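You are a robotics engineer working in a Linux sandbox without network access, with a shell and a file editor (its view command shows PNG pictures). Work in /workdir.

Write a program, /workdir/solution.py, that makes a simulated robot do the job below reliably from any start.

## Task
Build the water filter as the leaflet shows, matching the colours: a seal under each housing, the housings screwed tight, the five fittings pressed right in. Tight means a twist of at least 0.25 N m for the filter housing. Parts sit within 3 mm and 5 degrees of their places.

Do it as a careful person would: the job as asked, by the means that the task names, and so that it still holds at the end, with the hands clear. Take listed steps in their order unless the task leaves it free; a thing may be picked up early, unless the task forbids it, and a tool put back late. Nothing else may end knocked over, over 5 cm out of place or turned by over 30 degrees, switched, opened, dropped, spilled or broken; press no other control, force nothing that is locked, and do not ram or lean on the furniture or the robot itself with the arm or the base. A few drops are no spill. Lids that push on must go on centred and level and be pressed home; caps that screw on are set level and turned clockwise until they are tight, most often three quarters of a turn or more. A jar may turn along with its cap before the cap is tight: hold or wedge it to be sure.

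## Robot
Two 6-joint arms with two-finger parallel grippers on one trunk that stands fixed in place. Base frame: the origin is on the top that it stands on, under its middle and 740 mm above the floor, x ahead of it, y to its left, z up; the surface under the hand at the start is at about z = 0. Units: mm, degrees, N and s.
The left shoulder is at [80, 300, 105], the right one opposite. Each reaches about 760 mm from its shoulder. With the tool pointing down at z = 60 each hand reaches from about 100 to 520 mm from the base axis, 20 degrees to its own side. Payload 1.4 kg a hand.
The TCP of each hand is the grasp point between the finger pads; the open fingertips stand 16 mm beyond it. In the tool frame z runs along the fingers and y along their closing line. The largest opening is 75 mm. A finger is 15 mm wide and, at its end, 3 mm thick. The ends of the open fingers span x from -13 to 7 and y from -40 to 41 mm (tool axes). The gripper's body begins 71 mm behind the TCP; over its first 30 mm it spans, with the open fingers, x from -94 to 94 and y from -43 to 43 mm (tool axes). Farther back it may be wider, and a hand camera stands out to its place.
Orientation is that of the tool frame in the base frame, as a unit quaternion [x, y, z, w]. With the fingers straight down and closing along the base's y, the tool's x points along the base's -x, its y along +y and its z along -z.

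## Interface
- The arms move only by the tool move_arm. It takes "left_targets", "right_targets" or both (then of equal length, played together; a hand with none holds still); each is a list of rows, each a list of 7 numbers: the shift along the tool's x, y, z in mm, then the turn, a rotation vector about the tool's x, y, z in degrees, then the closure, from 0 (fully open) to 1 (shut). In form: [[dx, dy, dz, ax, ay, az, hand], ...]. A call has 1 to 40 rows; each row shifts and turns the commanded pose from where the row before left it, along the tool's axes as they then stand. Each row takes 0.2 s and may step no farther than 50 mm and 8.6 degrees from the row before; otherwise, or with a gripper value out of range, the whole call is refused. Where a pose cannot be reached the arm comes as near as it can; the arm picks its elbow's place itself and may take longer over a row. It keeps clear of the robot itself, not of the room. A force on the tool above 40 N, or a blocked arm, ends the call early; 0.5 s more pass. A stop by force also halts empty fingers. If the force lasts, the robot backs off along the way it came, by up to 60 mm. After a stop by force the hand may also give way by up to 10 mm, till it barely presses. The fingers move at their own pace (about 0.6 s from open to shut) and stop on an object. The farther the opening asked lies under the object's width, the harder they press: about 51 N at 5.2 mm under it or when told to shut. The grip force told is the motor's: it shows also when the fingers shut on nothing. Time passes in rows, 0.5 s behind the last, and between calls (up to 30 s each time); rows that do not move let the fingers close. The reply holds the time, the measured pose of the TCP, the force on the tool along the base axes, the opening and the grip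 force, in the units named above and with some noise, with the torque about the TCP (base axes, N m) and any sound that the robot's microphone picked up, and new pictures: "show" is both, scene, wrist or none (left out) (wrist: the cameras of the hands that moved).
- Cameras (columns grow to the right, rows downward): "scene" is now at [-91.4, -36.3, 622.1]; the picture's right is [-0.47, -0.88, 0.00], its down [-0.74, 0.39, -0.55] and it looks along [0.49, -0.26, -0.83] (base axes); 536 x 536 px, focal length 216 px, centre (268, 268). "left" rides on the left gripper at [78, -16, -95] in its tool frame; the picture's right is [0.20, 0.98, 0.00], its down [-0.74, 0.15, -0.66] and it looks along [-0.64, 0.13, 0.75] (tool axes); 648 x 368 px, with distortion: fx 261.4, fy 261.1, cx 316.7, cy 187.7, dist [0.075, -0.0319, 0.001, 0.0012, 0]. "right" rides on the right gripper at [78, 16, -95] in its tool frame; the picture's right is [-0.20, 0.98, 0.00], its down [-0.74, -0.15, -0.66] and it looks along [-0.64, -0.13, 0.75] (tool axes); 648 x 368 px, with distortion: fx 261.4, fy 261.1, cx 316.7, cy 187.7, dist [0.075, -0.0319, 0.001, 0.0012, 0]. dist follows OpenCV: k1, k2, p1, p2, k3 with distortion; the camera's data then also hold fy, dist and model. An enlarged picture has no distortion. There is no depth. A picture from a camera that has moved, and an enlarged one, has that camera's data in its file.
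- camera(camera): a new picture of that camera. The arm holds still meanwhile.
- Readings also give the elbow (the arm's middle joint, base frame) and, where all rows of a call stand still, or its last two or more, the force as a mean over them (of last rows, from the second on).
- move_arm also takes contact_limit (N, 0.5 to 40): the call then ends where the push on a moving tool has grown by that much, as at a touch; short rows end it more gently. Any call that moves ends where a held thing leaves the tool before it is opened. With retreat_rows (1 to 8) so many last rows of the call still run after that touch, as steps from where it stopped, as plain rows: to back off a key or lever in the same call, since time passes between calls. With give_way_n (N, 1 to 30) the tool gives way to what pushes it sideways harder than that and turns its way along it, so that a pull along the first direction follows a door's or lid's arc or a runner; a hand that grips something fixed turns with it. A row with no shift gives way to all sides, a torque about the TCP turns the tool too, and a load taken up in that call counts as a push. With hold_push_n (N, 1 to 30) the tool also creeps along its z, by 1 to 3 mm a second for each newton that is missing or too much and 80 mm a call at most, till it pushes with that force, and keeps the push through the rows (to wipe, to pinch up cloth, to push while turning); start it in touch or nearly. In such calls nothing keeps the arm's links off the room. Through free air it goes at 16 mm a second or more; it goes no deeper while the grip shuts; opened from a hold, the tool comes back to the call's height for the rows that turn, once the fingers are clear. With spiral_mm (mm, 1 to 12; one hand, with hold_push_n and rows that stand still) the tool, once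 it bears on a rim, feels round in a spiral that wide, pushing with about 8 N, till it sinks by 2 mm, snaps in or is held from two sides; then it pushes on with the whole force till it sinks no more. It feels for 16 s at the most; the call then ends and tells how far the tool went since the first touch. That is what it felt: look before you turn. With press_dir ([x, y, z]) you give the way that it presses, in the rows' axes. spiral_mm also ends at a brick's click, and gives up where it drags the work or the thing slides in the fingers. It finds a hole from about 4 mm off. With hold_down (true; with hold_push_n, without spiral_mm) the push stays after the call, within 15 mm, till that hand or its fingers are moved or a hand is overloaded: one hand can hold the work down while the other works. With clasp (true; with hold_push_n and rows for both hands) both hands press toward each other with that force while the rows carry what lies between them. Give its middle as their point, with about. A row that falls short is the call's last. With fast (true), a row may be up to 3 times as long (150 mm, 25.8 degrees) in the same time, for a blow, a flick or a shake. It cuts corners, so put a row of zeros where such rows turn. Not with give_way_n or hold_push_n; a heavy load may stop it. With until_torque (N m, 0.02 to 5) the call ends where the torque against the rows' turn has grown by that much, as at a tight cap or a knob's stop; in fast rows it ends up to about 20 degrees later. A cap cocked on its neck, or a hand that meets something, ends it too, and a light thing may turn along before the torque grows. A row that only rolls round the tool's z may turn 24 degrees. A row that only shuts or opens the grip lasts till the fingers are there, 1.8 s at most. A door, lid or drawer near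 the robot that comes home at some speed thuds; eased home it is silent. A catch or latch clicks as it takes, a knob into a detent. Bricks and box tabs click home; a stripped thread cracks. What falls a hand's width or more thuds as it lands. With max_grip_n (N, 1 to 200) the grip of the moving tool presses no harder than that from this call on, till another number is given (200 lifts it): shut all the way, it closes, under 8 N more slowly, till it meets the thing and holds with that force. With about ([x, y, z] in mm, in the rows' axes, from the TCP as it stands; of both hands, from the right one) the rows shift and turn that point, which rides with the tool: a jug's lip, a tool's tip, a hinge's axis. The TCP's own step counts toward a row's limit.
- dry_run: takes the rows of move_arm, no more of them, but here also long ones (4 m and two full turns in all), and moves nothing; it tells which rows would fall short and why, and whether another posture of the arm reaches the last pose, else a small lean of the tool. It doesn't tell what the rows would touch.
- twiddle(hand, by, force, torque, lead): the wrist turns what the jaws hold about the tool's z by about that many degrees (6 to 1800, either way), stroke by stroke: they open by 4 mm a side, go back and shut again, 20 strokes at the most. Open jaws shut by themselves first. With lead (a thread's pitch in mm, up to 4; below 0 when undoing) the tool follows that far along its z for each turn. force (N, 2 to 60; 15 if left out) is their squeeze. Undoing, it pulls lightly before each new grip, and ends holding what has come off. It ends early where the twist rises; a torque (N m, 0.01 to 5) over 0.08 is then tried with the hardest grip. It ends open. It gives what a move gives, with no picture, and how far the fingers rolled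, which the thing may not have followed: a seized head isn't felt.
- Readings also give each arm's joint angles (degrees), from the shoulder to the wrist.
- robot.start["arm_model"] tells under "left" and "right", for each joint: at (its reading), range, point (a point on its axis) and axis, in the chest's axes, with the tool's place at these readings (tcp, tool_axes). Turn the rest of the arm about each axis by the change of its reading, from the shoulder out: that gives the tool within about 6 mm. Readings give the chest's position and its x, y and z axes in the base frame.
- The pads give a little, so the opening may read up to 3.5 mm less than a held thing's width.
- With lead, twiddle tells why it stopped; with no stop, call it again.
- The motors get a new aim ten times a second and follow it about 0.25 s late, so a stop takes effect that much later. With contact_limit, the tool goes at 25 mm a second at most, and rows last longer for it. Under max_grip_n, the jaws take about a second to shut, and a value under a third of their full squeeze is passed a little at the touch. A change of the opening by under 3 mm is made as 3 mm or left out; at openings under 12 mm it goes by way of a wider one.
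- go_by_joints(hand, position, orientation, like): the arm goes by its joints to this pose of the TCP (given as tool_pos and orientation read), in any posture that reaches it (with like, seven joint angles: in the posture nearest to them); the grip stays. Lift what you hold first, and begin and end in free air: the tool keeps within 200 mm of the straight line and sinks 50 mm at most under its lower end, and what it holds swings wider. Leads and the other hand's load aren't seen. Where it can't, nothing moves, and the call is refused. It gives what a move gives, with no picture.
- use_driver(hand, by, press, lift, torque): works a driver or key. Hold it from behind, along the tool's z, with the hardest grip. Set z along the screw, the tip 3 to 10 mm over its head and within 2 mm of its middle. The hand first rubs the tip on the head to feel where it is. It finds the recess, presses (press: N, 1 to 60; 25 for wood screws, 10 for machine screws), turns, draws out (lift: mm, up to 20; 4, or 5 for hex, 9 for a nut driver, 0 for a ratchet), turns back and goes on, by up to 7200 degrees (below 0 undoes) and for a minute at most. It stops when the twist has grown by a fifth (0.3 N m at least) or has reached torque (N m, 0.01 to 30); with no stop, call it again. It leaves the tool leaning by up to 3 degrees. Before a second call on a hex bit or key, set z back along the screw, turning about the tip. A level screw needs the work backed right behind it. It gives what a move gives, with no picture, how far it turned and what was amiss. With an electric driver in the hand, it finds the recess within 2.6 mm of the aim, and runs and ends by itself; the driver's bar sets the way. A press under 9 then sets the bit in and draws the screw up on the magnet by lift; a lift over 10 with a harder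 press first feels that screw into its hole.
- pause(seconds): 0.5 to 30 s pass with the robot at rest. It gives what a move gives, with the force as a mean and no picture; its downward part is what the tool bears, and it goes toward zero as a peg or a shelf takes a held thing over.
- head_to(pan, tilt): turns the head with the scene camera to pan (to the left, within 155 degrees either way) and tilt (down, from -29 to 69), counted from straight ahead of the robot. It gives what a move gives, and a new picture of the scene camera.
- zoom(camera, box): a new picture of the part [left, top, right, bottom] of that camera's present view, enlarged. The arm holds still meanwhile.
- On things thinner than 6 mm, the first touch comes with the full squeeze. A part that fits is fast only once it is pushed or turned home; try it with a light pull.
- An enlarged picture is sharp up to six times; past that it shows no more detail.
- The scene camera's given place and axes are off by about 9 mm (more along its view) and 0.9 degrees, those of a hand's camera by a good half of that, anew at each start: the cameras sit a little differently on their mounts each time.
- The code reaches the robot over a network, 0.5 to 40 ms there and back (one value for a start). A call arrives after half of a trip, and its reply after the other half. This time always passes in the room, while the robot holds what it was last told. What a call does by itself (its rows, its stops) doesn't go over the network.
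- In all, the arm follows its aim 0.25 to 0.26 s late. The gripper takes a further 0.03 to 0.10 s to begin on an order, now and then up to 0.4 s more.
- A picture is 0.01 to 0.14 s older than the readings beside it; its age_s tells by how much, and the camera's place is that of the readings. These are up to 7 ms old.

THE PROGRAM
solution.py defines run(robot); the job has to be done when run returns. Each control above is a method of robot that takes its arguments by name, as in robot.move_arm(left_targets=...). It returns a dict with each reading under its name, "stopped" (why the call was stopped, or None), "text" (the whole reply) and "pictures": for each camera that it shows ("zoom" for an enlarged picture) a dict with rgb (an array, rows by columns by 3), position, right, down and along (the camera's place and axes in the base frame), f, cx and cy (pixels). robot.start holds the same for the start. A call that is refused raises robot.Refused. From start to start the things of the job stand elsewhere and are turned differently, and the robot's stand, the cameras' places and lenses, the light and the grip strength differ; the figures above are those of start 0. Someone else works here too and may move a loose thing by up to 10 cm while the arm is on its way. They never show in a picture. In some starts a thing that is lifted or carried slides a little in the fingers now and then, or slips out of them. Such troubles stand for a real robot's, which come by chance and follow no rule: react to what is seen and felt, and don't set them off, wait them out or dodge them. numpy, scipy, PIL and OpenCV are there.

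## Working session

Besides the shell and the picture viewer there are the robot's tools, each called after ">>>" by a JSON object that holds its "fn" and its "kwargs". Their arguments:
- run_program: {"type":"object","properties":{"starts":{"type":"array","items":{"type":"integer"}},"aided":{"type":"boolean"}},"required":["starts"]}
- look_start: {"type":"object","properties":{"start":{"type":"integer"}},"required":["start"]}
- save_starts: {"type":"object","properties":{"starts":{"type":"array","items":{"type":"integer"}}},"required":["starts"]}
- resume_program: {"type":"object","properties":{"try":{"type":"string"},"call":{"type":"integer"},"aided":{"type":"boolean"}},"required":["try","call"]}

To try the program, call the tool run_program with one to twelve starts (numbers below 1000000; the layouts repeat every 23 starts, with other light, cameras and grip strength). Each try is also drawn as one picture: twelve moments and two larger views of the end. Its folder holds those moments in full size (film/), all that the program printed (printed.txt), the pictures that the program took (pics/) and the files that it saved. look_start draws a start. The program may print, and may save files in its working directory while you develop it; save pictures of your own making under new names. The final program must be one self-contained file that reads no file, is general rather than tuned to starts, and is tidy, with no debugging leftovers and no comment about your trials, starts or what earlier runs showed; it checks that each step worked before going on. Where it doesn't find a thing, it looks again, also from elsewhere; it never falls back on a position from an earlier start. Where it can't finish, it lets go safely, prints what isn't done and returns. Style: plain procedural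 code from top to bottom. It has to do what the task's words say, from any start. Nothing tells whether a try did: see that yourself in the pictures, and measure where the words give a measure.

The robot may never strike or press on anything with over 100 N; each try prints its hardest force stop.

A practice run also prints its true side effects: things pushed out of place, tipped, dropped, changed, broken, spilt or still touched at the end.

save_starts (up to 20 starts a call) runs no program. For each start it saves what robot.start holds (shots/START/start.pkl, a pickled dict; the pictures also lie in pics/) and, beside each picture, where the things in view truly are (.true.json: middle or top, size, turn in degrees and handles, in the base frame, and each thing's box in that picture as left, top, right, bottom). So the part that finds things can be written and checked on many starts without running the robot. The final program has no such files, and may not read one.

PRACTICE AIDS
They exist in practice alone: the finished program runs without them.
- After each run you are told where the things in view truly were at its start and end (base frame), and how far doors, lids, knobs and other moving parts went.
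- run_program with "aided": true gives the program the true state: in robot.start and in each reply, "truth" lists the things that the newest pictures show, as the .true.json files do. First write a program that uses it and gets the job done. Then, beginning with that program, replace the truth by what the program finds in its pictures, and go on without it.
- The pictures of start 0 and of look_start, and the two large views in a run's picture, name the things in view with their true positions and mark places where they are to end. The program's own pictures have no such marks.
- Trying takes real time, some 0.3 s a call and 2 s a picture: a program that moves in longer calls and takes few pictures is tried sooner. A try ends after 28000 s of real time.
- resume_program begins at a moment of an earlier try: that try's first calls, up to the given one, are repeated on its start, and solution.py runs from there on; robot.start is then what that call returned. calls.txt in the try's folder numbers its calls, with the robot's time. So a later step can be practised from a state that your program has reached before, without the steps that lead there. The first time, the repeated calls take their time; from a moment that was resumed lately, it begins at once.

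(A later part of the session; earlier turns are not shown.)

```bash
cd /workdir; cat src/d_body.py src/e_paths.py src/f_motion.py src/g_survey.py
```

```text
# ---------------------------------------------------------------- the robot's body and what it must keep off

# The finger along the tool's z: where its sloping edge lies and how thick it is.
FINGER_Z = np.array([-62, -50, -40, -20, 0, 16.])
FINGER_BACK = np.array([-94, -92, -62, -38, -20, -7.5])
FINGER_THICK = np.array([27, 27, 22, 14, 8, 3.])


def finger_balls():
    balls = []
    for z in (14.5, 10, 4, -3, -11, -20, -31, -43, -53):
        r, back = np.interp(z, FINGER_Z, FINGER_THICK) / 2, np.interp(z, FINGER_Z, FINGER_BACK)
        count = int(np.ceil((7 - back - 2 * r) / max(1.7 * r, 6))) + 1
        balls += [(x, r, z, r) for x in np.linspace(back + r, 7 - r, count)]
    return np.array(balls)


FINGER = finger_balls()
PALM = np.array([(x, y, -73, 13) for x in (-83, -57, -30, -4) for y in (-32, 0, 32)]
                + [(-44, 0, z, 32) for z in (-105, -135, -166)]
                + [(-75, 0, -92, 19), (10, 5, -103, 8), (35, 9, -101, 8), (58, 13, -99, 8), (83, 17, -99, 18)])
ARM = [(1, (0, 0, z), 38) for z in (0, 55, 105, 155, 205)] + [(1, (0, 0, 264), 52), (2, (35, 0, 45), 52)] \
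    + [(2, (x, 0, 60), 35) for x in (95, 145, 195)] + [(2, (245, 0, 60), 44), (3, (35, 0, 45), 36), (3, (74, 0, 60), 42)]
FIXTURES = [can(30, 0, 450, turn(1, -17 * DEG)), can(56, 0, 14), can(42, 0, 50)] + [
    solid for y in (-300, 300) for solid in (box((24, y - 100, 0), (96, y + 100, 8)), can(44, 0, 70, shift(60, y, 0)))]


def hand_balls(hand, opening):
    """Balls (x, y, z, radius) that fill the hand, in the tool's frame; the fingers come first."""
    finger = FINGER + [0, opening / 2, 0, 0]
    return np.r_[finger, finger * [1, -1, 1, 1], PALM * [1, SIDE[hand], 1, 1]]


def body_balls(hand, q, balls):
    """Centres and radii of the given balls on the tool and of the arm's balls, for a stack of postures."""
    F = frames(hand, q)
    arm = np.stack([F[link][..., :3, :] @ (*centre, 1) for link, centre, _ in ARM], -2)
    tool = balls[:, :3] @ np.swapaxes(F[6][..., :3, :3], -1, -2) + F[6][..., None, :3, 3]
    return np.concatenate([tool, arm], -2), np.r_[balls[:, 3], [r for _, _, r in ARM]]


def hand_faces(opening):
    """The hand as its own camera sees it, a little oversize, in the tool's frame."""
    faces = [block((-94, -50, -84), (11, 50, -61), 'black')[0]]
    for side in (1, -1):
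        rings = np.array([[(9, -.8, z), (9, t + 2.5, z), (x - 2, t + 2.5, z), (x - 2, -.8, z), (9, -.8, z)]
                          for z, x, t in zip(FINGER_Z + [0, 0, 0, 0, 0, 3], FINGER_BACK, FINGER_THICK)])
        rings = np.r_[rings, 0 * rings[:1] + rings[-1].mean(0)] + [0, opening / 2, 0]
        faces.append(quads(rings * [1, side, 1], 'black')[0][:, ::side])
    return np.concatenate(faces)


def distance(solid, points):
    T, half = solid
    local = (points - T[:3, 3]) @ T[:3, :3]
    if len(half) == 1:
        return size(local) - half[0]
    if len(half) == 2:
        local = np.stack([size(local[..., :2]), local[..., 2]], -1)
    over = abs(local) - half
    return size(np.maximum(over, 0)) + np.minimum(over.max(-1), 0)


def solids_of(kind, T):
    return [(T @ S, half) for S, half in SHAPES[kind]['solids']]


def cover(p, centres, radii, mask):
    """Marks in mask where balls lie in the picture."""
    ring = np.array([(np.cos(a), np.sin(a)) for a in np.arange(12) * np.pi / 6])
    for centre, r in zip(apply(inv(p['pose']), centres), radii):
        if centre[2] > r + 20:
            across = unit(np.cross(centre, (0, 1, 0)))
            rim = centre + 1.04 * r * ring @ np.array([across, np.cross(unit(centre), across)])
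            cv2.fillConvexPoly(mask, np.clip(pixel(p, rim), -9000, 9000).astype(np.int32), 1)


def cover_solids(p, solids, margin, mask):
    a = np.arange(16) * np.pi / 8
    for T, half in solids:
        h = half + margin
        foot = h[0] * np.c_[np.cos(a), np.sin(a)] if len(h) == 2 else h[:2] * [(1, 1), (1, -1), (-1, 1), (-1, -1)]
        corners = apply(inv(p['pose']) @ T, [(x, y, z) for x, y in foot for z in (-h[-1], h[-1])])
        if corners[:, 2].min() > 20:
            cv2.fillConvexPoly(mask, cv2.convexHull(np.clip(pixel(p, corners), -9000, 9000).astype(np.int32)), 1)


# ---------------------------------------------------------------- keeping clear

CELL = 4.
CELLS = np.stack(np.meshgrid(np.arange(-100, 800, CELL), np.arange(-900, 800, CELL), 0, indexing='ij'), -1)[:, :, 0]
SWEEP = np.array([400, 400, 350, 250, 200, 130])  # how far the hand goes for each radian of a joint
ROOMY = 26


def other_hand(hand):
    return 'left' if hand == 'right' else 'right'


def obstacles(hand, but=()):
    """The solids that this arm must keep off: the fixtures, the things on the table and the other arm."""
    other = other_hand(hand)
    centres, radii = body_balls(other, now.arms[other].q, np.r_[hand_balls(other, 75)[-len(PALM):], [(-15, 0, -25, 55)]])
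    return (FIXTURES + solids_of('base', now.base) + [(shift(*c), np.array([r])) for c, r in zip(centres, radii)]
            + [solid for thing in now.things if thing.pose is not None and not any(thing is it for it in but)
               for solid in solids_of(thing.kind, thing.pose)])


def gaps(centres, radii, solids):
    """For each set of balls, the least gap to the room and the solids; gaps over ROOMY are not told apart."""
    points, r = centres.reshape(-1, 3), np.resize(radii, centres.shape[:-1]).ravel()
    x, y, z = points.T.copy()
    gap = np.minimum(y - now.wall, ROOMY + r)
    for top, lean, field in now.fields:
        i = np.clip((x - lean * z - CELLS[0, 0, 0]) / CELL + .5, 0, field.shape[0] - 1).astype(int)
        j = np.clip((y - CELLS[0, 0, 1]) / CELL + .5, 0, field.shape[1] - 1).astype(int)
        gap = np.minimum(gap, np.sqrt(field[i, j] ** 2 + np.maximum(z - top, 0) ** 2))
    gap -= r
    low, high = (points - r[:, None]).min(0) - ROOMY, (points + r[:, None]).max(0) + ROOMY
    for T, half in solids:
        extent = abs(T[:3, :3]) @ half[[0, -2 % len(half), -1]]
        if (T[:3, 3] + extent > low).all() and (T[:3, 3] - extent < high).all():
            near = np.nonzero(abs(z - T[2, 3]) - r < extent[2] + ROOMY)[0]
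            for k, along in enumerate((x, y)):
                near = near[abs(along[near] - T[k, 3]) - r[near] < extent[k] + ROOMY]
            gap[near] = np.minimum(gap[near], distance((T, half), points[near]) - r[near])
    return gap.reshape(centres.shape[:-1]).min(-1)


def clearance(hand, q, balls, solids):
    """For each posture: the gap to all obstacles and the height above the table, as two columns."""
    centres, radii = body_balls(hand, q, balls)
    palm = slice(2 * len(FINGER), 2 * len(FINGER) + len(PALM))
    own = np.r_[0:2 * len(FINGER):9, palm, palm.stop:len(balls):6]
    shoulder = slice(len(balls), len(balls) + 5)
    apart = size(centres[:, own, None] - centres[:, None, shoulder]) - radii[own, None] - radii[shoulder]
    keep = np.r_[:len(balls), len(balls) + 2:len(radii)]
    return np.c_[np.minimum(gaps(centres[:, keep], radii[keep], solids), apart.min((1, 2))), (centres[..., 2] - radii).min(1)]


def between(a, b, step):
    return a + (b - a) * np.linspace(0, 1, 2 + int(size((b - a) * SWEEP) / step))[1:, None]


def route(hand, start, goal, balls, solids):
    """Postures that lead from start to goal, high and well clear except near the two ends; None if there is no way."""
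    ends = np.array([start, goal])
    at_ends = clearance(hand, ends, balls, solids)
    for wanted, slope in (((ROOMY - 1, 115), (.12, .35)), ((18, 50), (.06, .15)), ((10, 20), (.02, .05))):
        def free(q):
            away = size((q[:, None] - ends) * SWEEP)[..., None]
            need = np.minimum(wanted, (at_ends - 2 + away * slope).min(1))
            reachable = inverse(hand, forward(hand, q))
            return ((clearance(hand, q, balls, solids) >= need).all(1) & (size(reachable[0] - q) < .01)
                    & (reachable[1] > np.minimum(3 * DEG, away.min((1, 2)) / 2000)))

        share = np.clip(RNG.uniform(-.6, 1.6, (260, 1)), 0, 1)
        nodes, lift = start + share * (goal - start), RNG.random((260, 1))
        nodes += lift * ((PARK - nodes) * [0, 1, 1, 1, .3, 0] + RNG.normal(0, .3, nodes.shape) * RNG.random((260, 1)))
        nodes = np.r_[ends, nodes[free(nodes)]]
        lengths, checked = size((nodes[:, None] - nodes) * SWEEP) + 25, set()
        for _ in range(120):
            cost, before = dijkstra(lengths, indices=1, return_predecessors=True)
            if np.isinf(cost[0]):
                break
            chain = [0]
            while chain[-1] != 1:
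                chain.append(before[chain[-1]])
            for a, b in zip(chain, chain[1:]):
                if (a, b) not in checked and not free(between(nodes[a], nodes[b], 14)).all():
                    lengths[a, b] = lengths[b, a] = 0
                    break
                checked.add((a, b))
            else:
                return nodes[chain[1:]]
    return None


def viewpoints(hand, spot, near, far, steep, gap):
    """Postures from which the hand's camera sees a spot from above, between two distances, with a gap all round."""
    count = 6000
    around, tilt = RNG.uniform(0, 2 * np.pi, count), np.arccos(RNG.uniform(np.cos(steep), 1, count))
    camera = (shift(*spot) @ turn(2, around) @ turn(1, np.pi - tilt) @ shift(0, 0, -RNG.uniform(near, far, count))
              @ turn(2, RNG.uniform(0, 2 * np.pi, count)) @ turn(0, RNG.uniform(-.25, -.08, count)))
    q, room = inverse(hand, camera @ inv(now.arms[hand].eye))
    q = q[room > 8 * DEG][:400]
    if len(q):
        balls = carried(hand) + [0, 0, 0, max(gap - 20, 0)]
        q = q[clearance(hand, q, balls, obstacles(hand)).min(1) > min(gap, 20)]
    return q


# ---------------------------------------------------------------- moving the soft arms

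FRICTION = np.radians([.3, .6, .5, .65, .45, .4])  # how far each joint stays behind its aim
STIFFNESS = np.array([80, 80, 80, 10, 10, 10.])  # N m for each radian
# How the true joints differ from their readings: offset, bending under load and play; then the camera's own error.
MODEL = np.r_[np.zeros(6), np.radians([0, .06, .08, .45, .7, .7, -.1, -.05, 0, 0, -.04, -.04]), np.zeros(6)]
MODEL_SPREAD = np.r_[np.radians([2] * 6 + [.01, .08, .1, .3, .3, .4] + [.08] * 6), 3, 3, 3, np.radians([.4] * 3)]


def pose_of(reply, hand):
    T = shift(*reply[hand + '_tool_pos'])
    T[:3, :3] = Rotation.from_quat(reply[hand + '_orientation']).as_matrix()
    return T


def misreading(hand, q, way, model):
    return model[..., :6] + model[..., 6:12] * gravity_load(hand, q) + model[..., 12:18] * way


def take_readings(reply):
    for hand, arm in now.arms.items():
        if hand + '_tool_pos' in reply:
            read = inverse(hand, pose_of(reply, hand))[0]
            arm.went = np.where(abs(read - arm.read) > .2 * DEG, arm.way, arm.went)
            arm.read, arm.q = read, read + misreading(hand, read, arm.went, arm.model)
            arm.tool, arm.opening = forward(hand, arm.q), reply[hand + '_opening']
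            arm.force, arm.torque = np.array(reply[hand + '_ft_force']), np.array(reply[hand + '_wrist_torque'])


def order(name, **args):
    reply = getattr(now.robot, name)(**args)
    now.log.append((name, args, {k: v for k, v in reply.items() if k != 'pictures'}))  #dbg
    take_readings(reply)
    return reply


def wake(robot):
    now.robot, now.arms, now.things = robot, {}, []
    now.log, now.notes = [], []  #dbg
    for hand in SIDE:
        T = pose_of(robot.start, hand)
        pictures = robot.start['pictures']
        raw = pictures[hand] if hand in pictures else robot.camera(camera=hand)['pictures'][hand]
        q, eye = inverse(hand, T)[0], inv(T) @ camera_pose(raw)
        now.arms[hand] = SimpleNamespace(read=q, aim=q, sag=np.zeros(6), way=np.zeros(6), went=np.zeros(6), closure=0.,
                                         model=MODEL, told_eye=eye, eye=eye, held=None, in_hand=None, off_centre=0.)
    take_readings(robot.start)


def rows_for(hand, aims, pace):
    """Rows that take the commanded pose through the aims, about pace mm at a time, starting and ending gently."""
    fine = [now.arms[hand].aim]
    for aim in aims:
        fine += list(between(fine[-1], aim, pace))
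    fine = np.array(fine)
    steps = np.unique(np.r_[np.arange(len(fine)), np.array([.35, len(fine) - 1.35])[:2 * (pace > 15)]])
    poses = forward(hand, np.stack([np.interp(steps, np.arange(len(fine)), joint) for joint in fine.T], -1))
    rows = []
    for a, b in zip(poses, poses[1:]):
        step = untwist(inv(a) @ b)
        count = int(max(size(step[:3]) / 48, size(step[3:]) / (8.3 * DEG))) + 1
        for k in range(count):
            rows.append([*step[:3] @ twist(step * k / count)[:3, :3] / count, *step[3:] / DEG / count])
    return rows


def send(hand, rows, **options):
    """Plays rows; after a stop the commanded pose is no longer known and is taken from the readings."""
    arm = now.arms[hand]
    for k in range(0, len(rows), 40):
        reply = order('move_arm', **{hand + '_targets': [[*map(float, row), arm.closure] for row in rows[k:k + 40]]}, **options)
        if reply['stopped'] or 'out of reach' in reply['text']:
            print('STOP', len(now.log), reply['stopped'], reply['text'][-300:] if not reply['stopped'] else '')  #dbg
            arm.aim, arm.lost = arm.read, True
            return reply['stopped'] or 'out of reach'
    return None


def resync(hand):
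    """Gives the arm, in free air, a commanded pose that is known exactly."""
    arm = now.arms[hand]
    T = forward(hand, arm.read)
    try:
        order('go_by_joints', hand=hand, position=T[:3, 3].tolist(), orientation=Rotation.from_matrix(T[:3, :3]).as_quat().tolist())
    except now.robot.Refused:
        return
    arm.aim, arm.sag, arm.lost = inverse(hand, T)[0], np.zeros(6), False


def drive(hand, postures, pace=40, push=np.zeros(6), still=1, **options):
    """Takes the true arm through the postures, with its sag and friction allowed for; push is added at the end."""
    arm, aims = now.arms[hand], []
    for before, q in zip([arm.q, *postures], postures):
        arm.way = np.where(abs(q - before) > .12 * DEG, np.sign(q - before), arm.way)
        aims.append(q - misreading(hand, q, arm.way, arm.model) + arm.sag + FRICTION * arm.way)
    aims[-1] = aims[-1] + push
    rows = rows_for(hand, aims, pace) + [[0] * 6] * still
    arm.aim = aims[-1]
    stopped = send(hand, rows, **options)
    now.notes.append(('drive', hand, len(now.log), postures[-1], arm.q, aims[-1], arm.read, arm.way, postures[-1] - before))  #dbg
    return stopped


def learn_sag(hand, q, gain):
    """Adds what the arm is short of q to its allowance for sag; False where it is held up by something."""
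    arm = now.arms[hand]
    free = size(arm.tool[:3, 3] - forward(hand, q)[:3, 3]) < 9 and size(arm.force) < 9
    if free:
        arm.sag = np.clip(arm.sag + gain * (q - arm.q), -1.2 * DEG, 1.2 * DEG)
    return free


def pinpoint(hand, goal, onward, point, tolerance):
    """Brings a point of the tool exactly to its place, with each joint last moving as it will on the way onward."""
    arm = now.arms[hand]
    q, further = inverse(hand, np.array([goal, onward]))[0]
    way = np.where(abs(further - q) > .15 * DEG, np.sign(further - q), np.where(arm.way, arm.way, 1))
    run_up = q - way * np.radians([.8, .8, .8, 1.2, 1.2, 1.2]) - (further - q) * 6 / size(onward[:3, 3] - goal[:3, 3])
    for _ in range(4):
        if drive(hand, [run_up, (run_up + q) / 2, q], 9, still=2) or not learn_sag(hand, q, .85):
            return False
        print('  pin', len(now.log), apply(arm.tool, point) - apply(goal, point), (arm.q - q) / DEG, way)  #dbg
        if size((apply(arm.tool, point) - apply(goal, point)) * [1, 1, .4]) < tolerance:
            break
    return True


def line(hand, start, goal, step=6):
    """The postures along a straight move of the tool."""
    move = untwist(inv(start) @ goal)
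    count = int(max(size(move[:3]) / step, size(move[3:]) * 200 / step)) + 1
    return inverse(hand, start @ twist(np.linspace(0, 1, count + 1)[1:, None] * move))[0]


def carried(hand):
    """The balls of the hand as it is now, with points on what it holds."""
    arm = now.arms[hand]
    balls = hand_balls(hand, max(arm.opening, 75 * (1 - arm.closure)))
    if arm.held is None:
        return balls
    points = apply(arm.in_hand, SHAPES[arm.held.kind]['dots'])
    return np.r_[balls, np.c_[points, np.ones(len(points))]]


def travel(hand, goal):
    """Goes to a posture round all obstacles; tells whether it got there."""
    now.arms[hand].sag = now.arms[hand].sag / 2
    path = route(hand, now.arms[hand].q, goal, carried(hand), obstacles(hand))
    return path is not None and not drive(hand, path)


def grip(hand, opening, **options):
    now.arms[hand].closure = float(np.clip(1 - opening / 75, 0, 1))
    return send(hand, [[0] * 6], **options)


def look(hand):
    """A picture from the hand's camera, with the fingers entered as hiding what lies behind them."""
    arm = now.arms[hand]
    raw = order('camera', camera=hand)['pictures'][hand]
    p = picture(raw)
    p['pose'] = arm.tool @ arm.eye
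    faces = apply(inv(arm.eye), hand_faces(arm.opening))
    p['screens'].append(screen(p, faces))
    for uv in pixel(p, faces[faces[..., 2].min(1) > 5]):
        cv2.fillConvexPoly(p['known'], np.round(uv).astype(np.int32), 1)
    p['known'] &= p['label'] == COLOURS.index('black')
    now.notes.append(('look', hand, len(now.log), p['pose'], arm.eye, arm.opening, arm.held and arm.held.kind, arm.in_hand, dict(raw, rgb=0)))  #dbg
    return p


# ---------------------------------------------------------------- surveying the table

WANTED = {'rack': 1, 'board': 1, 'seal': 3, 'yellow': 1, 'orange': 1, 'housing': 3, 'black': 1,
          'knob': 1, 'bung': 1, 'elbow': 1, 'gauge': 1}
SURE = .52


def account_for(p, kind, T):
    """Enters a thing into a picture, as something that is explained and that hides what lies behind it."""
    faces = apply(inv(p['pose']) @ T, SHAPES[kind]['faces'])
    p['screens'].append(screen(p, faces))
    if kind not in ('rack', 'board'):
        for uv in pixel(p, faces[faces[..., 2].min(1) > 15]):
            cv2.fillConvexPoly(p['known'], np.round(uv).astype(np.int32), 1)


def mask_robot(p, hands, margin):
    """Marks the robot's black and white parts as explained, and gives its whole shadow."""
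    shadow = np.zeros_like(p['known'])
    for hand in hands:
        centres, radii = body_balls(hand, now.arms[hand].q, hand_balls(hand, 75))
        cover(p, centres, radii + margin, shadow)
    cover_solids(p, FIXTURES, margin, shadow)
    p['known'] |= shadow * np.isin(p['label'], (COLOURS.index('black'), COLOURS.index('white')))
    return shadow


def floors_of(kind):
    return {'seal': (16,), 'spout': (5,)}.get(kind, (0,))


def middle(thing):
    return apply(thing.pose, SHAPES[thing.kind]['centre'])


def sunk(thing):
    """Whether the thing would lie inside the base, the rack or the board."""
    solids = [solids_of(it.kind, it.pose)[0] for it in now.things if it.kind in ('rack', 'board')] + solids_of('base', now.base)
    return SHAPES[thing.kind]['grips'] and min(distance(solid, middle(thing)) for solid in solids) < 3


def find_things(p, near, within):
    """Adds the things still missing that the picture shows; gives the spots of doubtful ones."""
    doubts = []
    for kind, count in WANTED.items():
        have = [thing for thing in now.things if thing.kind == kind]
        if len(have) == count:
            continue
        for score, T in detect(kind, p, near, within, floors_of(kind), 5 + 5 * count):
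            thing = SimpleNamespace(kind=kind, pose=T, seat=None)
            if len(have) == count or sunk(thing) or any(size(middle(thing) - middle(other)) < 45 for other in have):
                continue
            if score > SURE:
                have.append(thing)
                now.things.append(thing)
                account_for(p, kind, T)
            elif score > .3:
                doubts.append((kind, middle(thing)))
    return doubts


def disc(radius):
    return cv2.getStructuringElement(cv2.MORPH_ELLIPSE, (2 * radius + 1, 2 * radius + 1))


def map_room(p):
    """Maps the wall on the right, the leaflets and the low clutter, and notes what the robot hides."""
    def seen_at(mask, z):
        uv = pixel(p, apply(inv(p['pose']), CELLS + [0, 0, z]))
        return labels(dict(mask=mask.astype(np.uint8)), uv, 'mask')

    def field(cells):
        return cv2.distanceTransform(1 - cells.astype(np.uint8), cv2.DIST_L2, 5).clip(0, 999) * CELL

    explained = p['shadow'].copy()
    cover_solids(p, solids_of('base', now.base) + [s for t in now.things for s in solids_of(t.kind, t.pose)], 9, explained)
    table = np.isin(p['label'], (COLOURS.index('table'), COLOURS.index('clear')))
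    white = cv2.morphologyEx(seen_at((p['label'] == COLOURS.index('white')) > explained, 0), cv2.MORPH_OPEN, disc(1))
    _, groups, stats, _ = cv2.connectedComponentsWithStats(cv2.morphologyEx(white, cv2.MORPH_CLOSE, disc(2)))
    tall = (groups > 0) & (stats[groups, 4] * CELL ** 2 > 3e4) & (CELLS[..., 0] > 150)
    free = cv2.morphologyEx(seen_at(table, 0), cv2.MORPH_OPEN, disc(2))
    _, groups, stats, _ = cv2.connectedComponentsWithStats(free)
    rows = ((groups > 0) & (stats[groups, 4] * CELL ** 2 > 1e4))[(CELLS[:, 0, 0] > 150) & (CELLS[:, 0, 0] < 650)]
    now.wall = np.quantile(CELLS[0, rows.argmax(1), 1], .25)
    tall = cv2.morphologyEx(np.uint8(tall & (CELLS[..., 1] > now.wall + 40)), cv2.MORPH_CLOSE, disc(10)) | (CELLS[..., 0] > 740)
    other = ~table > explained
    low = seen_at(other, 0) & (field(tall) > 12) & (CELLS[..., 1] > now.wall + 20) & (CELLS[..., 0] > 100)
    low = cv2.morphologyEx(np.uint8(low), cv2.MORPH_OPEN, disc(1))
    other = cv2.morphologyEx(np.uint8(~table), cv2.MORPH_CLOSE, disc(int(p['f'] / 90)))
    now.fields = [(450, .6, field(tall))]
    for top in (25, 50, 85):
        now.fields.append((top, 0, field(low)))
        low = low & seen_at(other, top) & seen_at(other, top - 12)
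    now.unseen = seen_at(explained, 10)


def mosaic():
    """The table as the scene camera sees it, put together from pictures enlarged four times."""
    raw = order('camera', camera='scene')['pictures']['scene']
    whole, side = picture(raw), len(raw['rgb'])
    corners = [(20, 330, 0), (20, -680, 0), (680, 420, 0), (680, -680, 0), (560, 0, 130), (300, 420, 0)]
    uv = pixel(whole, apply(inv(whole['pose']), corners))
    counts = np.minimum(np.ceil(np.ptp(uv, axis=0) / (side // 4) - .15), 4).astype(int)
    left, top = np.clip((uv.min(0) + uv.max(0) - counts * (side // 4)) / 2, 0, side - counts * (side // 4)).astype(int).tolist()
    rgb = np.zeros((counts[1] * side, counts[0] * side, 3), np.uint8)
    for i, j in np.ndindex(*counts):
        u, v = left + i * (side // 4), top + j * (side // 4)
        tile = order('zoom', camera='scene', box=[u, v, u + side // 4, v + side // 4])['pictures']['zoom']['rgb']
        gain = raw['rgb'][v:v + side // 4, u:u + side // 4].mean((0, 1)) / tile.mean((0, 1))
        rgb[j * side:(j + 1) * side, i * side:(i + 1) * side] = np.clip(cv2.resize(tile, (side, side)) * gain, 0, 255)
    return picture(dict(raw, rgb=rgb, f=raw['f'] * 4, cx=(raw['cx'] - left) * 4, cy=(raw['cy'] - top) * 4))


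def survey():
    """Raises the arms out of the view, finds the base and the things round it and maps the room."""
    for hand in SIDE:
        resync(hand)
        drive(hand, [PARK])
    for pan, tilt in ((-15, 56), (-30, 50), (0, 62)):
        order('head_to', pan=pan, tilt=tilt)
        scene = mosaic()
        found = detect('base', scene, np.array([280, -150]), 500, loose=6)
        if found and found[0][0] > SURE:
            now.base = levelled(found[0][1])
            scene['pose'] = now.base @ inv(found[0][1]) @ scene['pose']
            scene['shadow'] = mask_robot(scene, SIDE, 3)
            account_for(scene, 'base', now.base)
            scene['doubts'] = find_things(scene, now.base[:3, 3], 520)
            map_room(scene)
            return scene
    return None
```

```bash
cd /workdir; cat src/h_calibrate.py src/i_grasps.py src/j_handling.py; for f in build.py dev/debug.py dev/M.py dev/fake.py dev/fits.py /tmp/x1.py /tmp/x2.py /tmp/x3.py; do echo "#### $f"; cat $f; done
```

```text
# ---------------------------------------------------------------- finding out where the hands truly are

def sight_base(p, unsure):
    """The base's pose in a hand picture, in the camera's frame, with its score and information."""
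    m, view = SHAPES['base'], inv(p['pose'])
    spread = np.array([3, 3, 3, .6, .6, .6]) * unsure
    T, score, info = track(m, view @ now.base, p, [8, 5, 3, 2, 1.2], belief(now.base, m['centre'], spread))
    if score < .55:
        for _, S in detect('base', p, apply(now.base, m['anchor']), 130, loose=8)[:1]:
            again = track(m, view @ S, p, [5, 3, 2, 1.2], belief(S, m['centre'], spread * [9, 9, 1, 1, 1, 9]))
            T, score, info = max((T, score, info), again, key=lambda fit: fit[1])
    now.notes.append(('fit', len(now.log), 'base', T, score))  #dbg
    return T, score, info


def fit_arms(sightings, first):
    """Fits the models of both arms and the base's place to all sightings of the base."""
    spread = np.r_[MODEL_SPREAD, MODEL_SPREAD, 12, 12, .5, .001, .001, 1.2 * DEG]

    def misses(x):
        v, out = x * spread, [x]
        for k, hand in enumerate(SIDE):
            if sightings[hand]:
                read, way, seen, weight = (np.array(column) for column in zip(*sightings[hand]))
                model = MODEL + v[..., None, 24 * k:24 * k + 24]
                camera = forward(hand, read + misreading(hand, read, way, model)) @ now.arms[hand].told_eye @ twist(model[..., 18:])
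                miss = untwist(inv(camera @ seen) @ first @ twist(v[..., None, 48:]))
                out.append((weight @ miss[..., None]).reshape(x.shape[:-1] + (-1,)))
        return np.concatenate(out, -1)

    fit = least_squares(misses, np.zeros(54), lambda x: (misses(x + 1e-4 * np.eye(54)) - misses(x)).T / 1e-4,
                        loss='soft_l1', f_scale=2, max_nfev=25)
    v = fit.x * spread
    now.base = levelled(first @ twist(v[48:]))
    for k, (hand, arm) in enumerate(now.arms.items()):
        arm.model = MODEL + v[24 * k:24 * k + 24]
        arm.eye = arm.told_eye @ twist(arm.model[18:])
        arm.q = arm.read + misreading(hand, arm.read, arm.went, arm.model)
        arm.tool = forward(hand, arm.q)
    now.notes.append(('arms', fit.cost, v, fit.fun[54:]))  #dbg


def calibrate(scene):
    """Looks at the base from many postures of each arm; what the scene camera placed follows the base's correction."""
    sightings, first = {hand: [] for hand in SIDE}, now.base
    for hand, arm in now.arms.items():
        for far in (270, 380, 520):
            choice = viewpoints(hand, apply(now.base, (0, 0, 40)), far - 110, far, 50 * DEG, 60)
            if len(choice) > 40:
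                break
        visited = [np.median(choice, 0)] if len(choice) else []
        while len(visited) <= min(12, len(choice)) and len(sightings[hand]) < 8:
            apart = np.min([size((choice - q) * [3, 1.5, 1.5, 1, 1, .7]) for q in visited], 0)
            visited.append(choice[apart.argmin() if len(visited) == 1 else (apart - .25 * size(choice - arm.q)).argmax()])
            if travel(hand, visited[-1]):
                T, score, info = sight_base(look(hand), 6 if len(sightings[hand]) < 3 else 2)
                print(hand, 'view', len(now.log), f'{score:.2f}', untwist(inv(now.base) @ arm.tool @ arm.eye @ T) * [1, 1, 1, 57, 57, 57])  #dbg
                if score > .5:
                    doubt = 2 * np.linalg.inv(info + 1e-6 * np.eye(6)) + np.diag([.5] * 3 + [.1 * DEG] * 3) ** 2
                    sightings[hand].append((arm.read, arm.went, T, np.linalg.cholesky(np.linalg.inv(doubt)).T))
                    fit_arms(sightings, first)
        arm.usable = len(sightings[hand]) >= 4
        travel(hand, PARK)
    correction = now.base @ inv(first)
    scene['pose'] = correction @ scene['pose']
    for thing in now.things:
        thing.pose = correction @ thing.pose


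# ---------------------------------------------------------------- choosing how to hold a thing

SPINS = turn(2, np.arange(24) * 15 * DEG)
LEANS = np.arange(-100, 101, 10) * DEG
BACK_OFF = 48


def all_grasps(kind):
    """The tool poses in the thing's own frame that keep the hand off it, with their widths and costs."""
    m, found = SHAPES[kind], []
    for width, heights, depths, spin, aside in m['grips']:
        balls = hand_balls('right', min(width + 16, 75))
        for height, depth, lean in [(h, d, lean) for h in heights for d in depths for lean in LEANS]:
            G = turn(2, spin * DEG) @ shift(0, aside, height) @ turn(1, np.pi + lean) @ shift(0, 0, -depth)
            if min((distance(solid, apply(G, balls[:, :3])) - balls[:, 3]).min() for solid in m['solids']) > 4:
                found.append((G, width, .06 * depth + .01 * abs(height - m['centre'][2])))
    return [np.array(column) for column in zip(*found)]


GRASPS = {kind: all_grasps(kind) for kind in SHAPES if SHAPES[kind]['grips']}


def raised(T, height):
    return shift(0, 0, height) @ T


def backed_off(tool, far=BACK_OFF):
    away = far * unit(UP - tool[..., :3, 2])
    return shift(away[..., 0], away[..., 1], away[..., 2]) @ tool


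def rate(hand, tools, opening, rise, solids):
    """What it costs to have the tool at these poses, to rise from there and to back off; inf where it cannot."""
    poses = np.stack([tools, raised(tools, rise), backed_off(tools), backed_off(tools, 20), raised(tools, rise / 2)])
    q, room = inverse(hand, poses)
    balls = hand_balls(hand, min(opening, 75))
    room, gap = room.min(0), np.full(len(tools), -1.)
    ok = np.nonzero(room > 3 * DEG)[0]
    ok = ok[(tools[ok, 2, :3] @ balls[:, :3].T + tools[ok, 2, 3:] - balls[:, 3]).min(1, initial=99) > 1]
    gap[ok] = ROOMY
    for postures in q[:4 + (rise > 50)]:
        if len(ok):
            gap[ok] = np.minimum(gap[ok], clearance(hand, postures[ok], balls, solids)[:, 0])
            ok = ok[gap[ok] > 2]
    cost = (np.maximum(14 - gap, 0) / 5) ** 2 + (np.maximum(14 * DEG - room, 0) / (8 * DEG)) ** 2
    return np.where(gap > 2, cost, np.inf)


def rate_holds(hand, kind, poses, spare, rise, solids, wanted=True):
    """The cost of each grasp (columns) of a thing at each of the poses (rows)."""
    tools, widths, _ = GRASPS[kind]
    cost = np.full((len(poses), len(tools)), np.inf)
    for width in np.unique(widths[wanted]):
        some = (widths == width) & wanted
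        cost[:, some] = rate(hand, (poses[:, None] @ tools[some]).reshape(-1, 4, 4), width + spare, rise, solids).reshape(len(poses), -1)
    return cost


def spins_of(kind):
    return SPINS if SHAPES[kind]['round'] else SPINS[:1]


def rate_picks(hand, thing, pose=None, wanted=True):
    poses = (thing.pose if pose is None else pose) @ spins_of(thing.kind)
    return rate_holds(hand, thing.kind, poses, 15, 25, obstacles(hand, [thing]), wanted) + GRASPS[thing.kind][2]


def rate_seats(hand, thing, seat, wanted=True):
    poses = now.base @ seat.pose @ shift(0, 0, seat.short) @ SPINS
    cost = rate_holds(hand, thing.kind, poses, 8, seat.rise - seat.short, obstacles(hand, [thing]), wanted)
    if not SHAPES[thing.kind]['round']:
        cost[1:] += 4
    return cost


# ---------------------------------------------------------------- picking and placing

def seat_for(kind, colour=None):
    """Where a thing goes on the base, how far above that it is brought in, and how far above it may be let go."""
    if kind in SOCKETS:
        return SimpleNamespace(pose=SOCKETS[kind][0] @ shift(0, 0, SOCKET_TOP - 15), rise=22, short=5)
    rise, short = {'seal': (31, 7), 'housing': (104, 10)}.get(kind, (31, 0))
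    return SimpleNamespace(pose=NECKS[colour] @ shift(0, 0, DECK), rise=rise, short=short)


def enter_others(p, but=None):
    for thing in now.things:
        if thing is not but and thing.pose is not None and size(middle(thing) - p['pose'][:3, 3]) < 420:
            p['screens'].append(screen(p, apply(inv(p['pose']) @ thing.pose, SHAPES[thing.kind]['faces'])))


def sight_held(hand, p, spread=(2, 2.5, 2, 1, 3, 1)):
    """Finds the held thing in its hand's picture, and enters it as hiding what lies behind."""
    arm = now.arms[hand]
    m = SHAPES[arm.held.kind]
    T, score, _ = track(m, inv(arm.eye) @ arm.in_hand, p, [6, 4, 2.5, 1.5, 1], belief(arm.in_hand, m['centre'], spread, m['round']))
    print('  held', len(now.log), f'{score:.2f}', untwist(arm.eye @ T @ inv(arm.in_hand)) * [1, 1, 1, 57, 57, 57])  #dbg
    now.notes.append(('fit', len(now.log), arm.held.kind, T, score))  #dbg
    if score > .3:
        arm.in_hand = arm.eye @ T
    p['screens'].append(screen(p, apply(inv(arm.eye) @ arm.in_hand, m['faces'])))
    return score


def approach(hand, tool, pace=12, tolerance=1.6):
    """Goes straight to a tool pose and makes up for what the soft joints leave."""
    arm = now.arms[hand]
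    for _ in range(3):
        path = line(hand, arm.tool, tool)
        if drive(hand, path, pace, still=2):
            return False
        print('  app', len(now.log), arm.tool[:3, 3] - tool[:3, 3], (arm.q - path[-1]) / DEG, arm.force)  #dbg
        if size(arm.tool[:3, 3] - tool[:3, 3]) < tolerance:
            break
        if not learn_sag(hand, path[-1], .5):
            return False
    return True


def take(hand, thing, spin, grasp, force):
    """Grips a thing that has just been sighted and lifts it; tells whether it is held."""
    arm, G, width = now.arms[hand], GRASPS[thing.kind][0][grasp], GRASPS[thing.kind][1][grasp]
    tool = thing.pose @ spin @ G @ shift(0, -arm.off_centre, 0)
    approach(hand, backed_off(tool, 25), 20, 99)
    approach(hand, tool)
    grip(hand, 0, max_grip_n=force)
    off = untwist(inv(arm.tool) @ tool)
    arm.held, arm.in_hand, thing.pose = thing, twist(off * [1, 0, 1, 0, 1, 0]) @ shift(0, arm.off_centre, 0) @ inv(G), None
    print('  grip', len(now.log), arm.opening, width)  #dbg
    drive(hand, line(hand, arm.tool, raised(arm.tool, 28)), 12)
    return abs(arm.opening - width) < 6


def local_base(p):
    """Where the base lies as this hand's picture has it."""
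    T, score, _ = sight_base(p, 1)
    print('  base', len(now.log), f'{score:.2f}', untwist(inv(now.base) @ p['pose'] @ T) * [1, 1, 1, 57, 57, 57])  #dbg
    return p['pose'] @ T if score > .4 else now.base
#### build.py
import sys,glob
final='--final' in sys.argv
extra=[a for a in sys.argv[1:] if not a.startswith('--')]
src=''.join(open(f).read() for f in sorted(glob.glob('/workdir/src/*.py')) if not(extra and 'z_run' in f))
if final:
    src=''.join(l for l in src.splitlines(True) if not l.rstrip().endswith('#dbg'))
else:
    src=src.replace('import cv2\n','import os\nos.environ["OMP_NUM_THREADS"]=os.environ["OPENBLAS_NUM_THREADS"]="1"\nimport cv2\n',1)+open('/workdir/dev/debug.py').read()
for f in extra: src+='\n'+open(f).read()
open('/workdir/solution.py','w').write(src)
compile(src,'solution.py','exec');print(len(src.splitlines()),'lines')
#### dev/debug.py


import pickle, time, traceback
cv2.setNumThreads(1)
np.set_printoptions(precision=2, suppress=True, linewidth=200)


def state():
    return pickle.dumps({k: v for k, v in vars(now).items() if k not in ('robot', 'log', 'notes', 'scene')})


def checkpoint(name=''):
    n = len(now.log)
    open(f'state_{n}.pkl', 'wb').write(state())
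    print('== checkpoint', n, name, 'cpu %.0f' % time.process_time(), flush=True)


def dump():
    pickle.dump((now.log, now.notes), open('log.pkl', 'wb'))


def restore(robot, path):
    vars(now).update(pickle.load(open(path, 'rb')))
    now.robot, now.notes = robot, []
    now.log = [None] * int(path.split('_')[-1][:-4])
    take_readings(robot.start)
#### dev/M.py
import sys,glob,pickle,time,json;sys.path.insert(0,'/workdir')
for _f in sorted(glob.glob('/workdir/src/*.py')): exec(compile(open(_f).read(),_f,'exec'))
from mont import mont
np.set_printoptions(precision=2,suppress=True,linewidth=200)
def runlog(d): return pickle.load(open(d+'/log.pkl','rb'))
def runpic(d,L,i,cam):
    p=dict(L[i][2]['pictures'][cam]);f=f'{d}/pics/{i:03d}_{cam}.png';p['rgb']=cv2.imread(f)[...,::-1].copy();return p
def old_survey(d):
    L=runlog(d);sc=runpic(d,L,2,'scene');n=[i for i,l in enumerate(L) if l[0]=='camera'][0]
    big=cv2.resize(sc['rgb'],None,fx=4,fy=4,interpolation=cv2.INTER_CUBIC)
    for i in range(3,n):
        u,v=L[i][1]['box'][:2];t=runpic(d,L,i,'zoom')['rgb'];o=big[4*v:4*v+536,4*u:4*u+536];o[:]=np.clip(t*(o.mean((0,1))/t.mean((0,1))),0,255)
    b=np.array([L[i][1]['box'] for i in range(3,n)])*4;u,v=b[:,:2].min(0);U,V=b[:,2:].max(0)
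    return dict(sc,rgb=big[v:V,u:U].copy(),f=sc['f']*4,cx=sc['cx']*4-u,cy=sc['cy']*4-v),L[n][2]['truth']
SURV=sorted(glob.glob('/workdir/runs/00[89]_start*'))
KIND={'filter base':'base','seal ring':'seal','sediment cartridge':'yellow','carbon cartridge':'black','resin cartridge':'orange','filter housing':'housing','inlet elbow':'elbow','pressure gauge':'gauge','drain bung':'bung','tap knob':'knob','swan spout':'spout'}
def show(p,g=1.4): return np.clip(p['image'][...,::-1]*g,0,255).astype(np.uint8)
def paint(im,p,m,Tc,col=(0,255,255),z=1,screens=()):
    c=outline(m,Tc,p,600)
    for u in (pixel(p,apply(Tc,c['points']))+.5)*z-.5: cv2.circle(im,tuple(np.round(u).astype(int).tolist()),1 if z>1 else 0,col,-1)
def crop(p,m,Tc,n=260,screens=(),pad=1.4):
    uv=pixel(p,apply(Tc,m['faces'].reshape(-1,3)));w=min(np.ptp(uv,axis=0).max()*pad,700);c=(uv.min(0)+uv.max(0))/2;z=n/w
    A=np.array([[z,0,n/2-z*c[0]],[0,z,n/2-z*c[1]]]);im=cv2.warpAffine(show(p),A,(n,n),flags=cv2.INTER_CUBIC)
    for u in pixel(p,apply(Tc,outline(m,Tc,p,150)['points'])): cv2.circle(im,tuple(np.round(A@np.r_[u,1]).astype(int).tolist()),1,(0,255,255),-1)
    return im
PAL=np.array([(150,120,90),(255,255,255),(0,0,0),(0,0,220),(0,130,255),(0,230,230),(90,150,190),(0,170,0),(255,50,0),(255,200,120)],np.uint8)
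#### dev/fake.py
# kinematic stand-in for the robot, to try planning code offline
class Fake:
    def __init__(s):
        s.C={h:forward(h,np.radians([0,25,-15,80,0,0])) for h in SIDE};s.o={h:75. for h in SIDE};s.rows=0
        eye=lambda h:twist([78,16*SIDE[h],-95,0,0,0])@twist([0,0,0,-.51,-.63,1.69] if h=='right' else [0,0,0,-.63,-.42,1.32])
        s.start=s.reply();s.start['pictures']={}
        for h in SIDE:
            R=np.array([[-.2*SIDE[h],.98,0],[-.74,-.15*SIDE[h],-.66],[-.64,-.13*SIDE[h],.75]]).T;T=s.C[h]@shift(78,16*SIDE[h],-95);R=T[:3,:3]@R
            s.start['pictures'][h]=dict(position=T[:3,3],right=R[:,0],down=R[:,1],along=R[:,2])
    def reply(s):
        r=dict(stopped=None,text='',pictures={})
        for h,T in s.C.items(): r.update({h+'_tool_pos':T[:3,3],h+'_orientation':Rotation.from_matrix(T[:3,:3]).as_quat(),h+'_opening':s.o[h],h+'_ft_force':[0,0,0],h+'_wrist_torque':[0,0,0]})
        return r
    def move_arm(s,**k):
        for h in SIDE:
            for r in k.get(h+'_targets',[]):
                assert size(np.array(r[:3]))<=50 and size(np.array(r[3:6]))<=8.6
                s.C[h]=s.C[h]@twist(np.r_[r[:3],np.radians(r[3:6])]);s.o[h]=75*(1-r[6]);s.rows+=1
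        return s.reply()
def fake_world(w):
    wake(Fake());arms=now.arms;vars(now).update({k:v for k,v in pickle.loads(pickle.dumps(w)).items() if k!='arms'});now.arms=arms
    for h in SIDE: now.arms[h].usable=True;drive(h,[PARK])
#### dev/fits.py
# usage: fits.py RUN [from to] : the hand pictures with the fitted outlines
exec(open('/workdir/dev/M.py').read())
d=glob.glob(f'/workdir/runs/{sys.argv[1]}*')[0];log,notes=pickle.load(open(d+'/log.pkl','rb'))
sel=[int(a) for a in sys.argv[2:]];ims=[]
def rawpic(d,h,i):
    j=json.load(open(f'{d}/pics/{i:03d}_{h}.json'));return j
looks=[n for n in notes if n[0]=='look'];files=sorted(glob.glob(d+'/pics/*_right.png')+glob.glob(d+'/pics/*_left.png'),key=lambda f:int(f.split('/')[-1].split('_')[0]))[-len(looks):]
for n,fn in zip(looks,files):
    if (len(sel)==2 and not sel[0]<=n[2]<=sel[1]) or (len(sel) not in (0,2) and n[2] not in sel): continue
    h,i=n[1:3];p=picture(dict(n[8],rgb=cv2.imread(fn)[...,::-1].copy()))
    p['screens'].append(screen(p,apply(inv(n[4]),hand_faces(n[5]))))
    im=show(p,1.25);txt=str(i)
    for f in notes:
        if f[0]=='fit' and f[1]==i: paint(im,p,SHAPES[f[2]],f[3],(0,255,0) if f[2]=='base' else (0,255,255));txt+=f' {f[2]} {f[4]:.2f}'
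    cv2.putText(im,txt,(5,20),0,.6,(0,0,255),2);ims.append(im)
ims=ims[:12];k=2 if len(ims)<5 else 3;ims+=[ims[0]*0]*(-len(ims)%k)
im=np.vstack([np.hstack(ims[i:i+k]) for i in range(0,len(ims),k)])
cv2.imwrite('/tmp/a.png',cv2.resize(im,None,fx=1.4,fy=1.4) if k==2 else im)
#### /tmp/x1.py
def run(robot):
    try:
        wake(robot); scene=survey(); checkpoint('survey')
        print([t.kind for t in now.things])
        calibrate(scene); map_room(scene); checkpoint('calibrated')
        print(now.notes[-2:][0][:2] if 0 else [n for n in now.notes if n[0]=='fit'][-1][1])
        for h,a in now.arms.items(): print(h,a.model[:18]/DEG,a.model[18:21],a.model[21:]/DEG)
        print('base',now.base[:2,3],untwist(now.base)[5]/DEG)
    finally: dump()
#### /tmp/x2.py
def plan(thing,seat):
    best=(np.inf,)
    for h in SIDE:
        a=rate_picks(h,thing);b=rate_seats(h,thing,seat,np.isfinite(a.min(0)));c=a.min(0)+b.min(0);g=c.argmin()
        if c[g]<best[0]: best=(c[g],h,g,SPINS[a[:,g].argmin()],SPINS[b[:,g].argmin()])
    return best
def fetch(thing,seat,force):
    c,h,g,s0,s1=plan(thing,seat);arm=now.arms[h];G=GRASPS[thing.kind][0][g];w=GRASPS[thing.kind][1][g]
    print('PLAN',thing.kind,c,h,'lean',np.degrees(np.arctan2(G[2,0],-G[2,2])),inv(G)[:3,3])
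    grip(h,min(w+15,75),max_grip_n=200)
    assert travel(h,inverse(h,backed_off(thing.pose@s0@G))[0])
    p=look(h);enter_others(p,thing);sc,T=settle(thing.kind,thing.pose,p,[10,6,4,2.5,1.5,1]);print('  seen',len(now.log),sc,apply(T,SHAPES[thing.kind]['centre'])-middle(thing),apply(T,SHAPES[thing.kind]['centre']))
    now.notes.append(('fit',len(now.log),thing.kind,inv(p['pose'])@T,sc))
    thing.pose=T;take(h,thing,s0,g,force);sight_held(h,look(h))
    return h,s1
def over(h,seat,s1,height,tol=.6):
    arm=now.arms[h]
    assert travel(h,inverse(h,now.base@seat.pose@shift(0,0,seat.rise+6)@s1@inv(arm.in_hand))[0])
    for k in range(3):
        p=look(h);enter_others(p);sight_held(h,p);B=local_base(p)
        e=untwist(inv(B@seat.pose@s1)@arm.tool@arm.in_hand);print('  OFF',e[:3],e[3:]/DEG)
        if k and size(e[:2])<tol or k==2: break
        goal=B@seat.pose@shift(0,0,height)@s1@inv(arm.in_hand)
        pinpoint(h,goal,raised(goal,-12),arm.in_hand[:3,3],tol)
    return B
def lower(h,B,seat,s1,heights):
    arm=now.arms[h]
    for z in heights:
        st=drive(h,line(h,arm.tool,B@seat.pose@shift(0,0,z)@s1@inv(arm.in_hand),3),6,still=3)
        e=untwist(inv(B@seat.pose@s1)@arm.tool@arm.in_hand);print('  low',len(now.log),z,e[:3],e[3:]/DEG,arm.force,st)
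def let_go(h,spare=8):
    arm=now.arms[h];t=arm.held;t.pose=arm.tool@arm.in_hand
    grip(h,min(75,max(arm.opening+spare+3,30)),max_grip_n=200);arm.held=None
    drive(h,line(h,arm.tool,backed_off(arm.tool)),12)
    p=look(h);enter_others(p,t);B=local_base(p);return t,p,B
def check(t,p,B,seat,z=0):
    T0=B@seat.pose@shift(0,0,z);sc,T=settle(t.kind,T0,p,[6,4,2.5,1.5,1],(2,2,6,4,4,90));e=untwist(inv(B@seat.pose)@T);print('  SEATED',len(now.log),sc,e[:3],e[3:]/DEG)
    now.notes.append(('fit',len(now.log),t.kind,inv(p['pose'])@T,sc));t.pose=now.base@inv(B)@T;t.seat=seat
#### /tmp/x3.py
def run(robot):
    restore(robot,'/workdir/runs/011_start1/state_48.pkl')
    try:
        for h,a in now.arms.items():
            a.off_centre=0.;resync(h)
        t=[t for t in now.things if t.kind=='seal'][0];t.pose[2,3]=16;seat=seat_for('seal','yellow')
        c,h,g,s0,s1=plan(t,seat);arm=now.arms[h];G=GRASPS['seal'][0][g]
        assert travel(h,inverse(h,backed_off(t.pose@s0@G))[0])
        p=look(h);sc,T=settle('seal',t.pose,p,[10,6,4,2.5,1.5,1]);print(T[:3,3],sc)
        tool=T@s0@G;approach(h,backed_off(tool,25),20,99);approach(h,tool)
        for o,f in[(62,200),(57,200),(54,200),(64,200),(0,1),(64,200),(56,200)]:
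            grip(h,o,max_grip_n=f);r=order('pause',seconds=.6);print(o,f,arm.opening,r[h+'_grip_force']);look(h)
        drive(h,line(h,arm.tool,raised(arm.tool,28)),12);look(h);print(arm.opening)
        for o in (53,50,46):
            grip(h,o,max_grip_n=200);r=order('pause',seconds=.6);print(o,arm.opening,r[h+'_grip_force']);look(h)
    finally: dump()
```

View /workdir/start0/pics/000_scene.png

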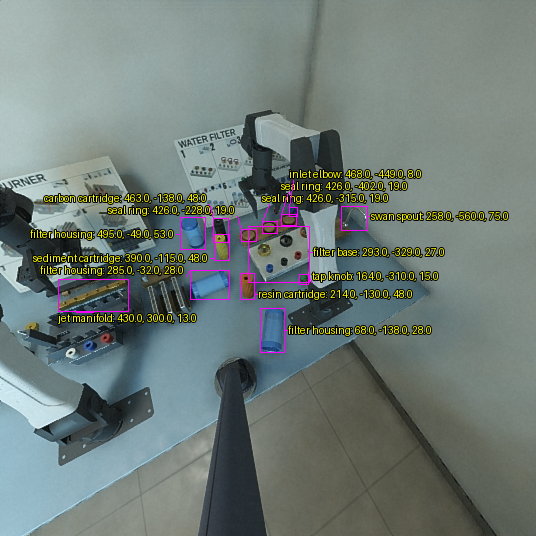

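```bash
cd /workdir; cat runs/013_start1/printed.txt; ls runs/013_start1 runs/013_start1/pics | head -60; tail -42 runs/013_start1/calls.txt | cut -c1-220
```

```text
[ 424.19 -119.7    15.17] 0.5727547443294175
  app 53 [-0.1  -0.33 -1.06] [-0.09  0.31 -0.25  0.28  0.15 -0.12] [0.2 0.9 0.9]
  app 54 [0.44 0.98 0.7 ] [ 0.04 -0.03 -0.15  0.01  0.11 -0.15] [ 0.6 -0.2  0.7]
62 200 61.9 0.1
57 200 57.6 2.6
54 200 56.9 16.4
64 200 63.8 0.1
0 1 51.8 4.1
64 200 63.8 0.0
56 200 55.9 0.3
55.9
53 52.8 0.1
50 49.9 0.1
46 45.8 0.1
runs/013_start1:
calls.txt
film
film.png
log.pkl
pics
printed.txt
solution.py

runs/013_start1/pics:
067_right.json
067_right.png
072_right.json
072_right.png
076_right.json
076_right.png
079_right.json
079_right.png
082_right.json
082_right.png
086_right.json
086_right.png
089_right.json
089_right.png
092_right.json
092_right.png
095_right.json
095_right.png
098_right.json
098_right.png
101_right.json
101_right.png
104_right.json
104_right.png
45 101.6 s camera
46 104.5 s move_arm
47 104.5 s camera
48 111.2 s move_arm
49 111.9 s go_by_joints
50 112.7 s go_by_joints
51 119.2 s move_arm
52 119.3 s camera
53 121.5 s move_arm
54 123.2 s move_arm
55 124.1 s move_arm
56 125.2 s pause
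57 125.3 s camera
58 126.2 s move_arm
59 127.3 s pause
60 127.4 s camera
61 128.3 s move_arm
62 129.4 s pause
63 129.5 s camera
64 130.4 s move_arm
65 131.5 s pause
66 131.6 s camera
67 132.9 s move_arm
68 134.0 s pause
69 134.1 s camera
70 135.0 s move_arm
71 136.1 s pause
72 136.2 s camera
73 137.1 s move_arm
74 138.2 s pause
75 138.2 s camera
76 140.2 s move_arm
77 140.2 s camera
78 141.2 s move_arm
79 142.3 s pause
80 142.3 s camera
81 143.1 s move_arm
82 144.2 s pause
83 144.2 s camera
84 145.5 s move_arm
85 146.6 s pause
86 146.6 s camera
```

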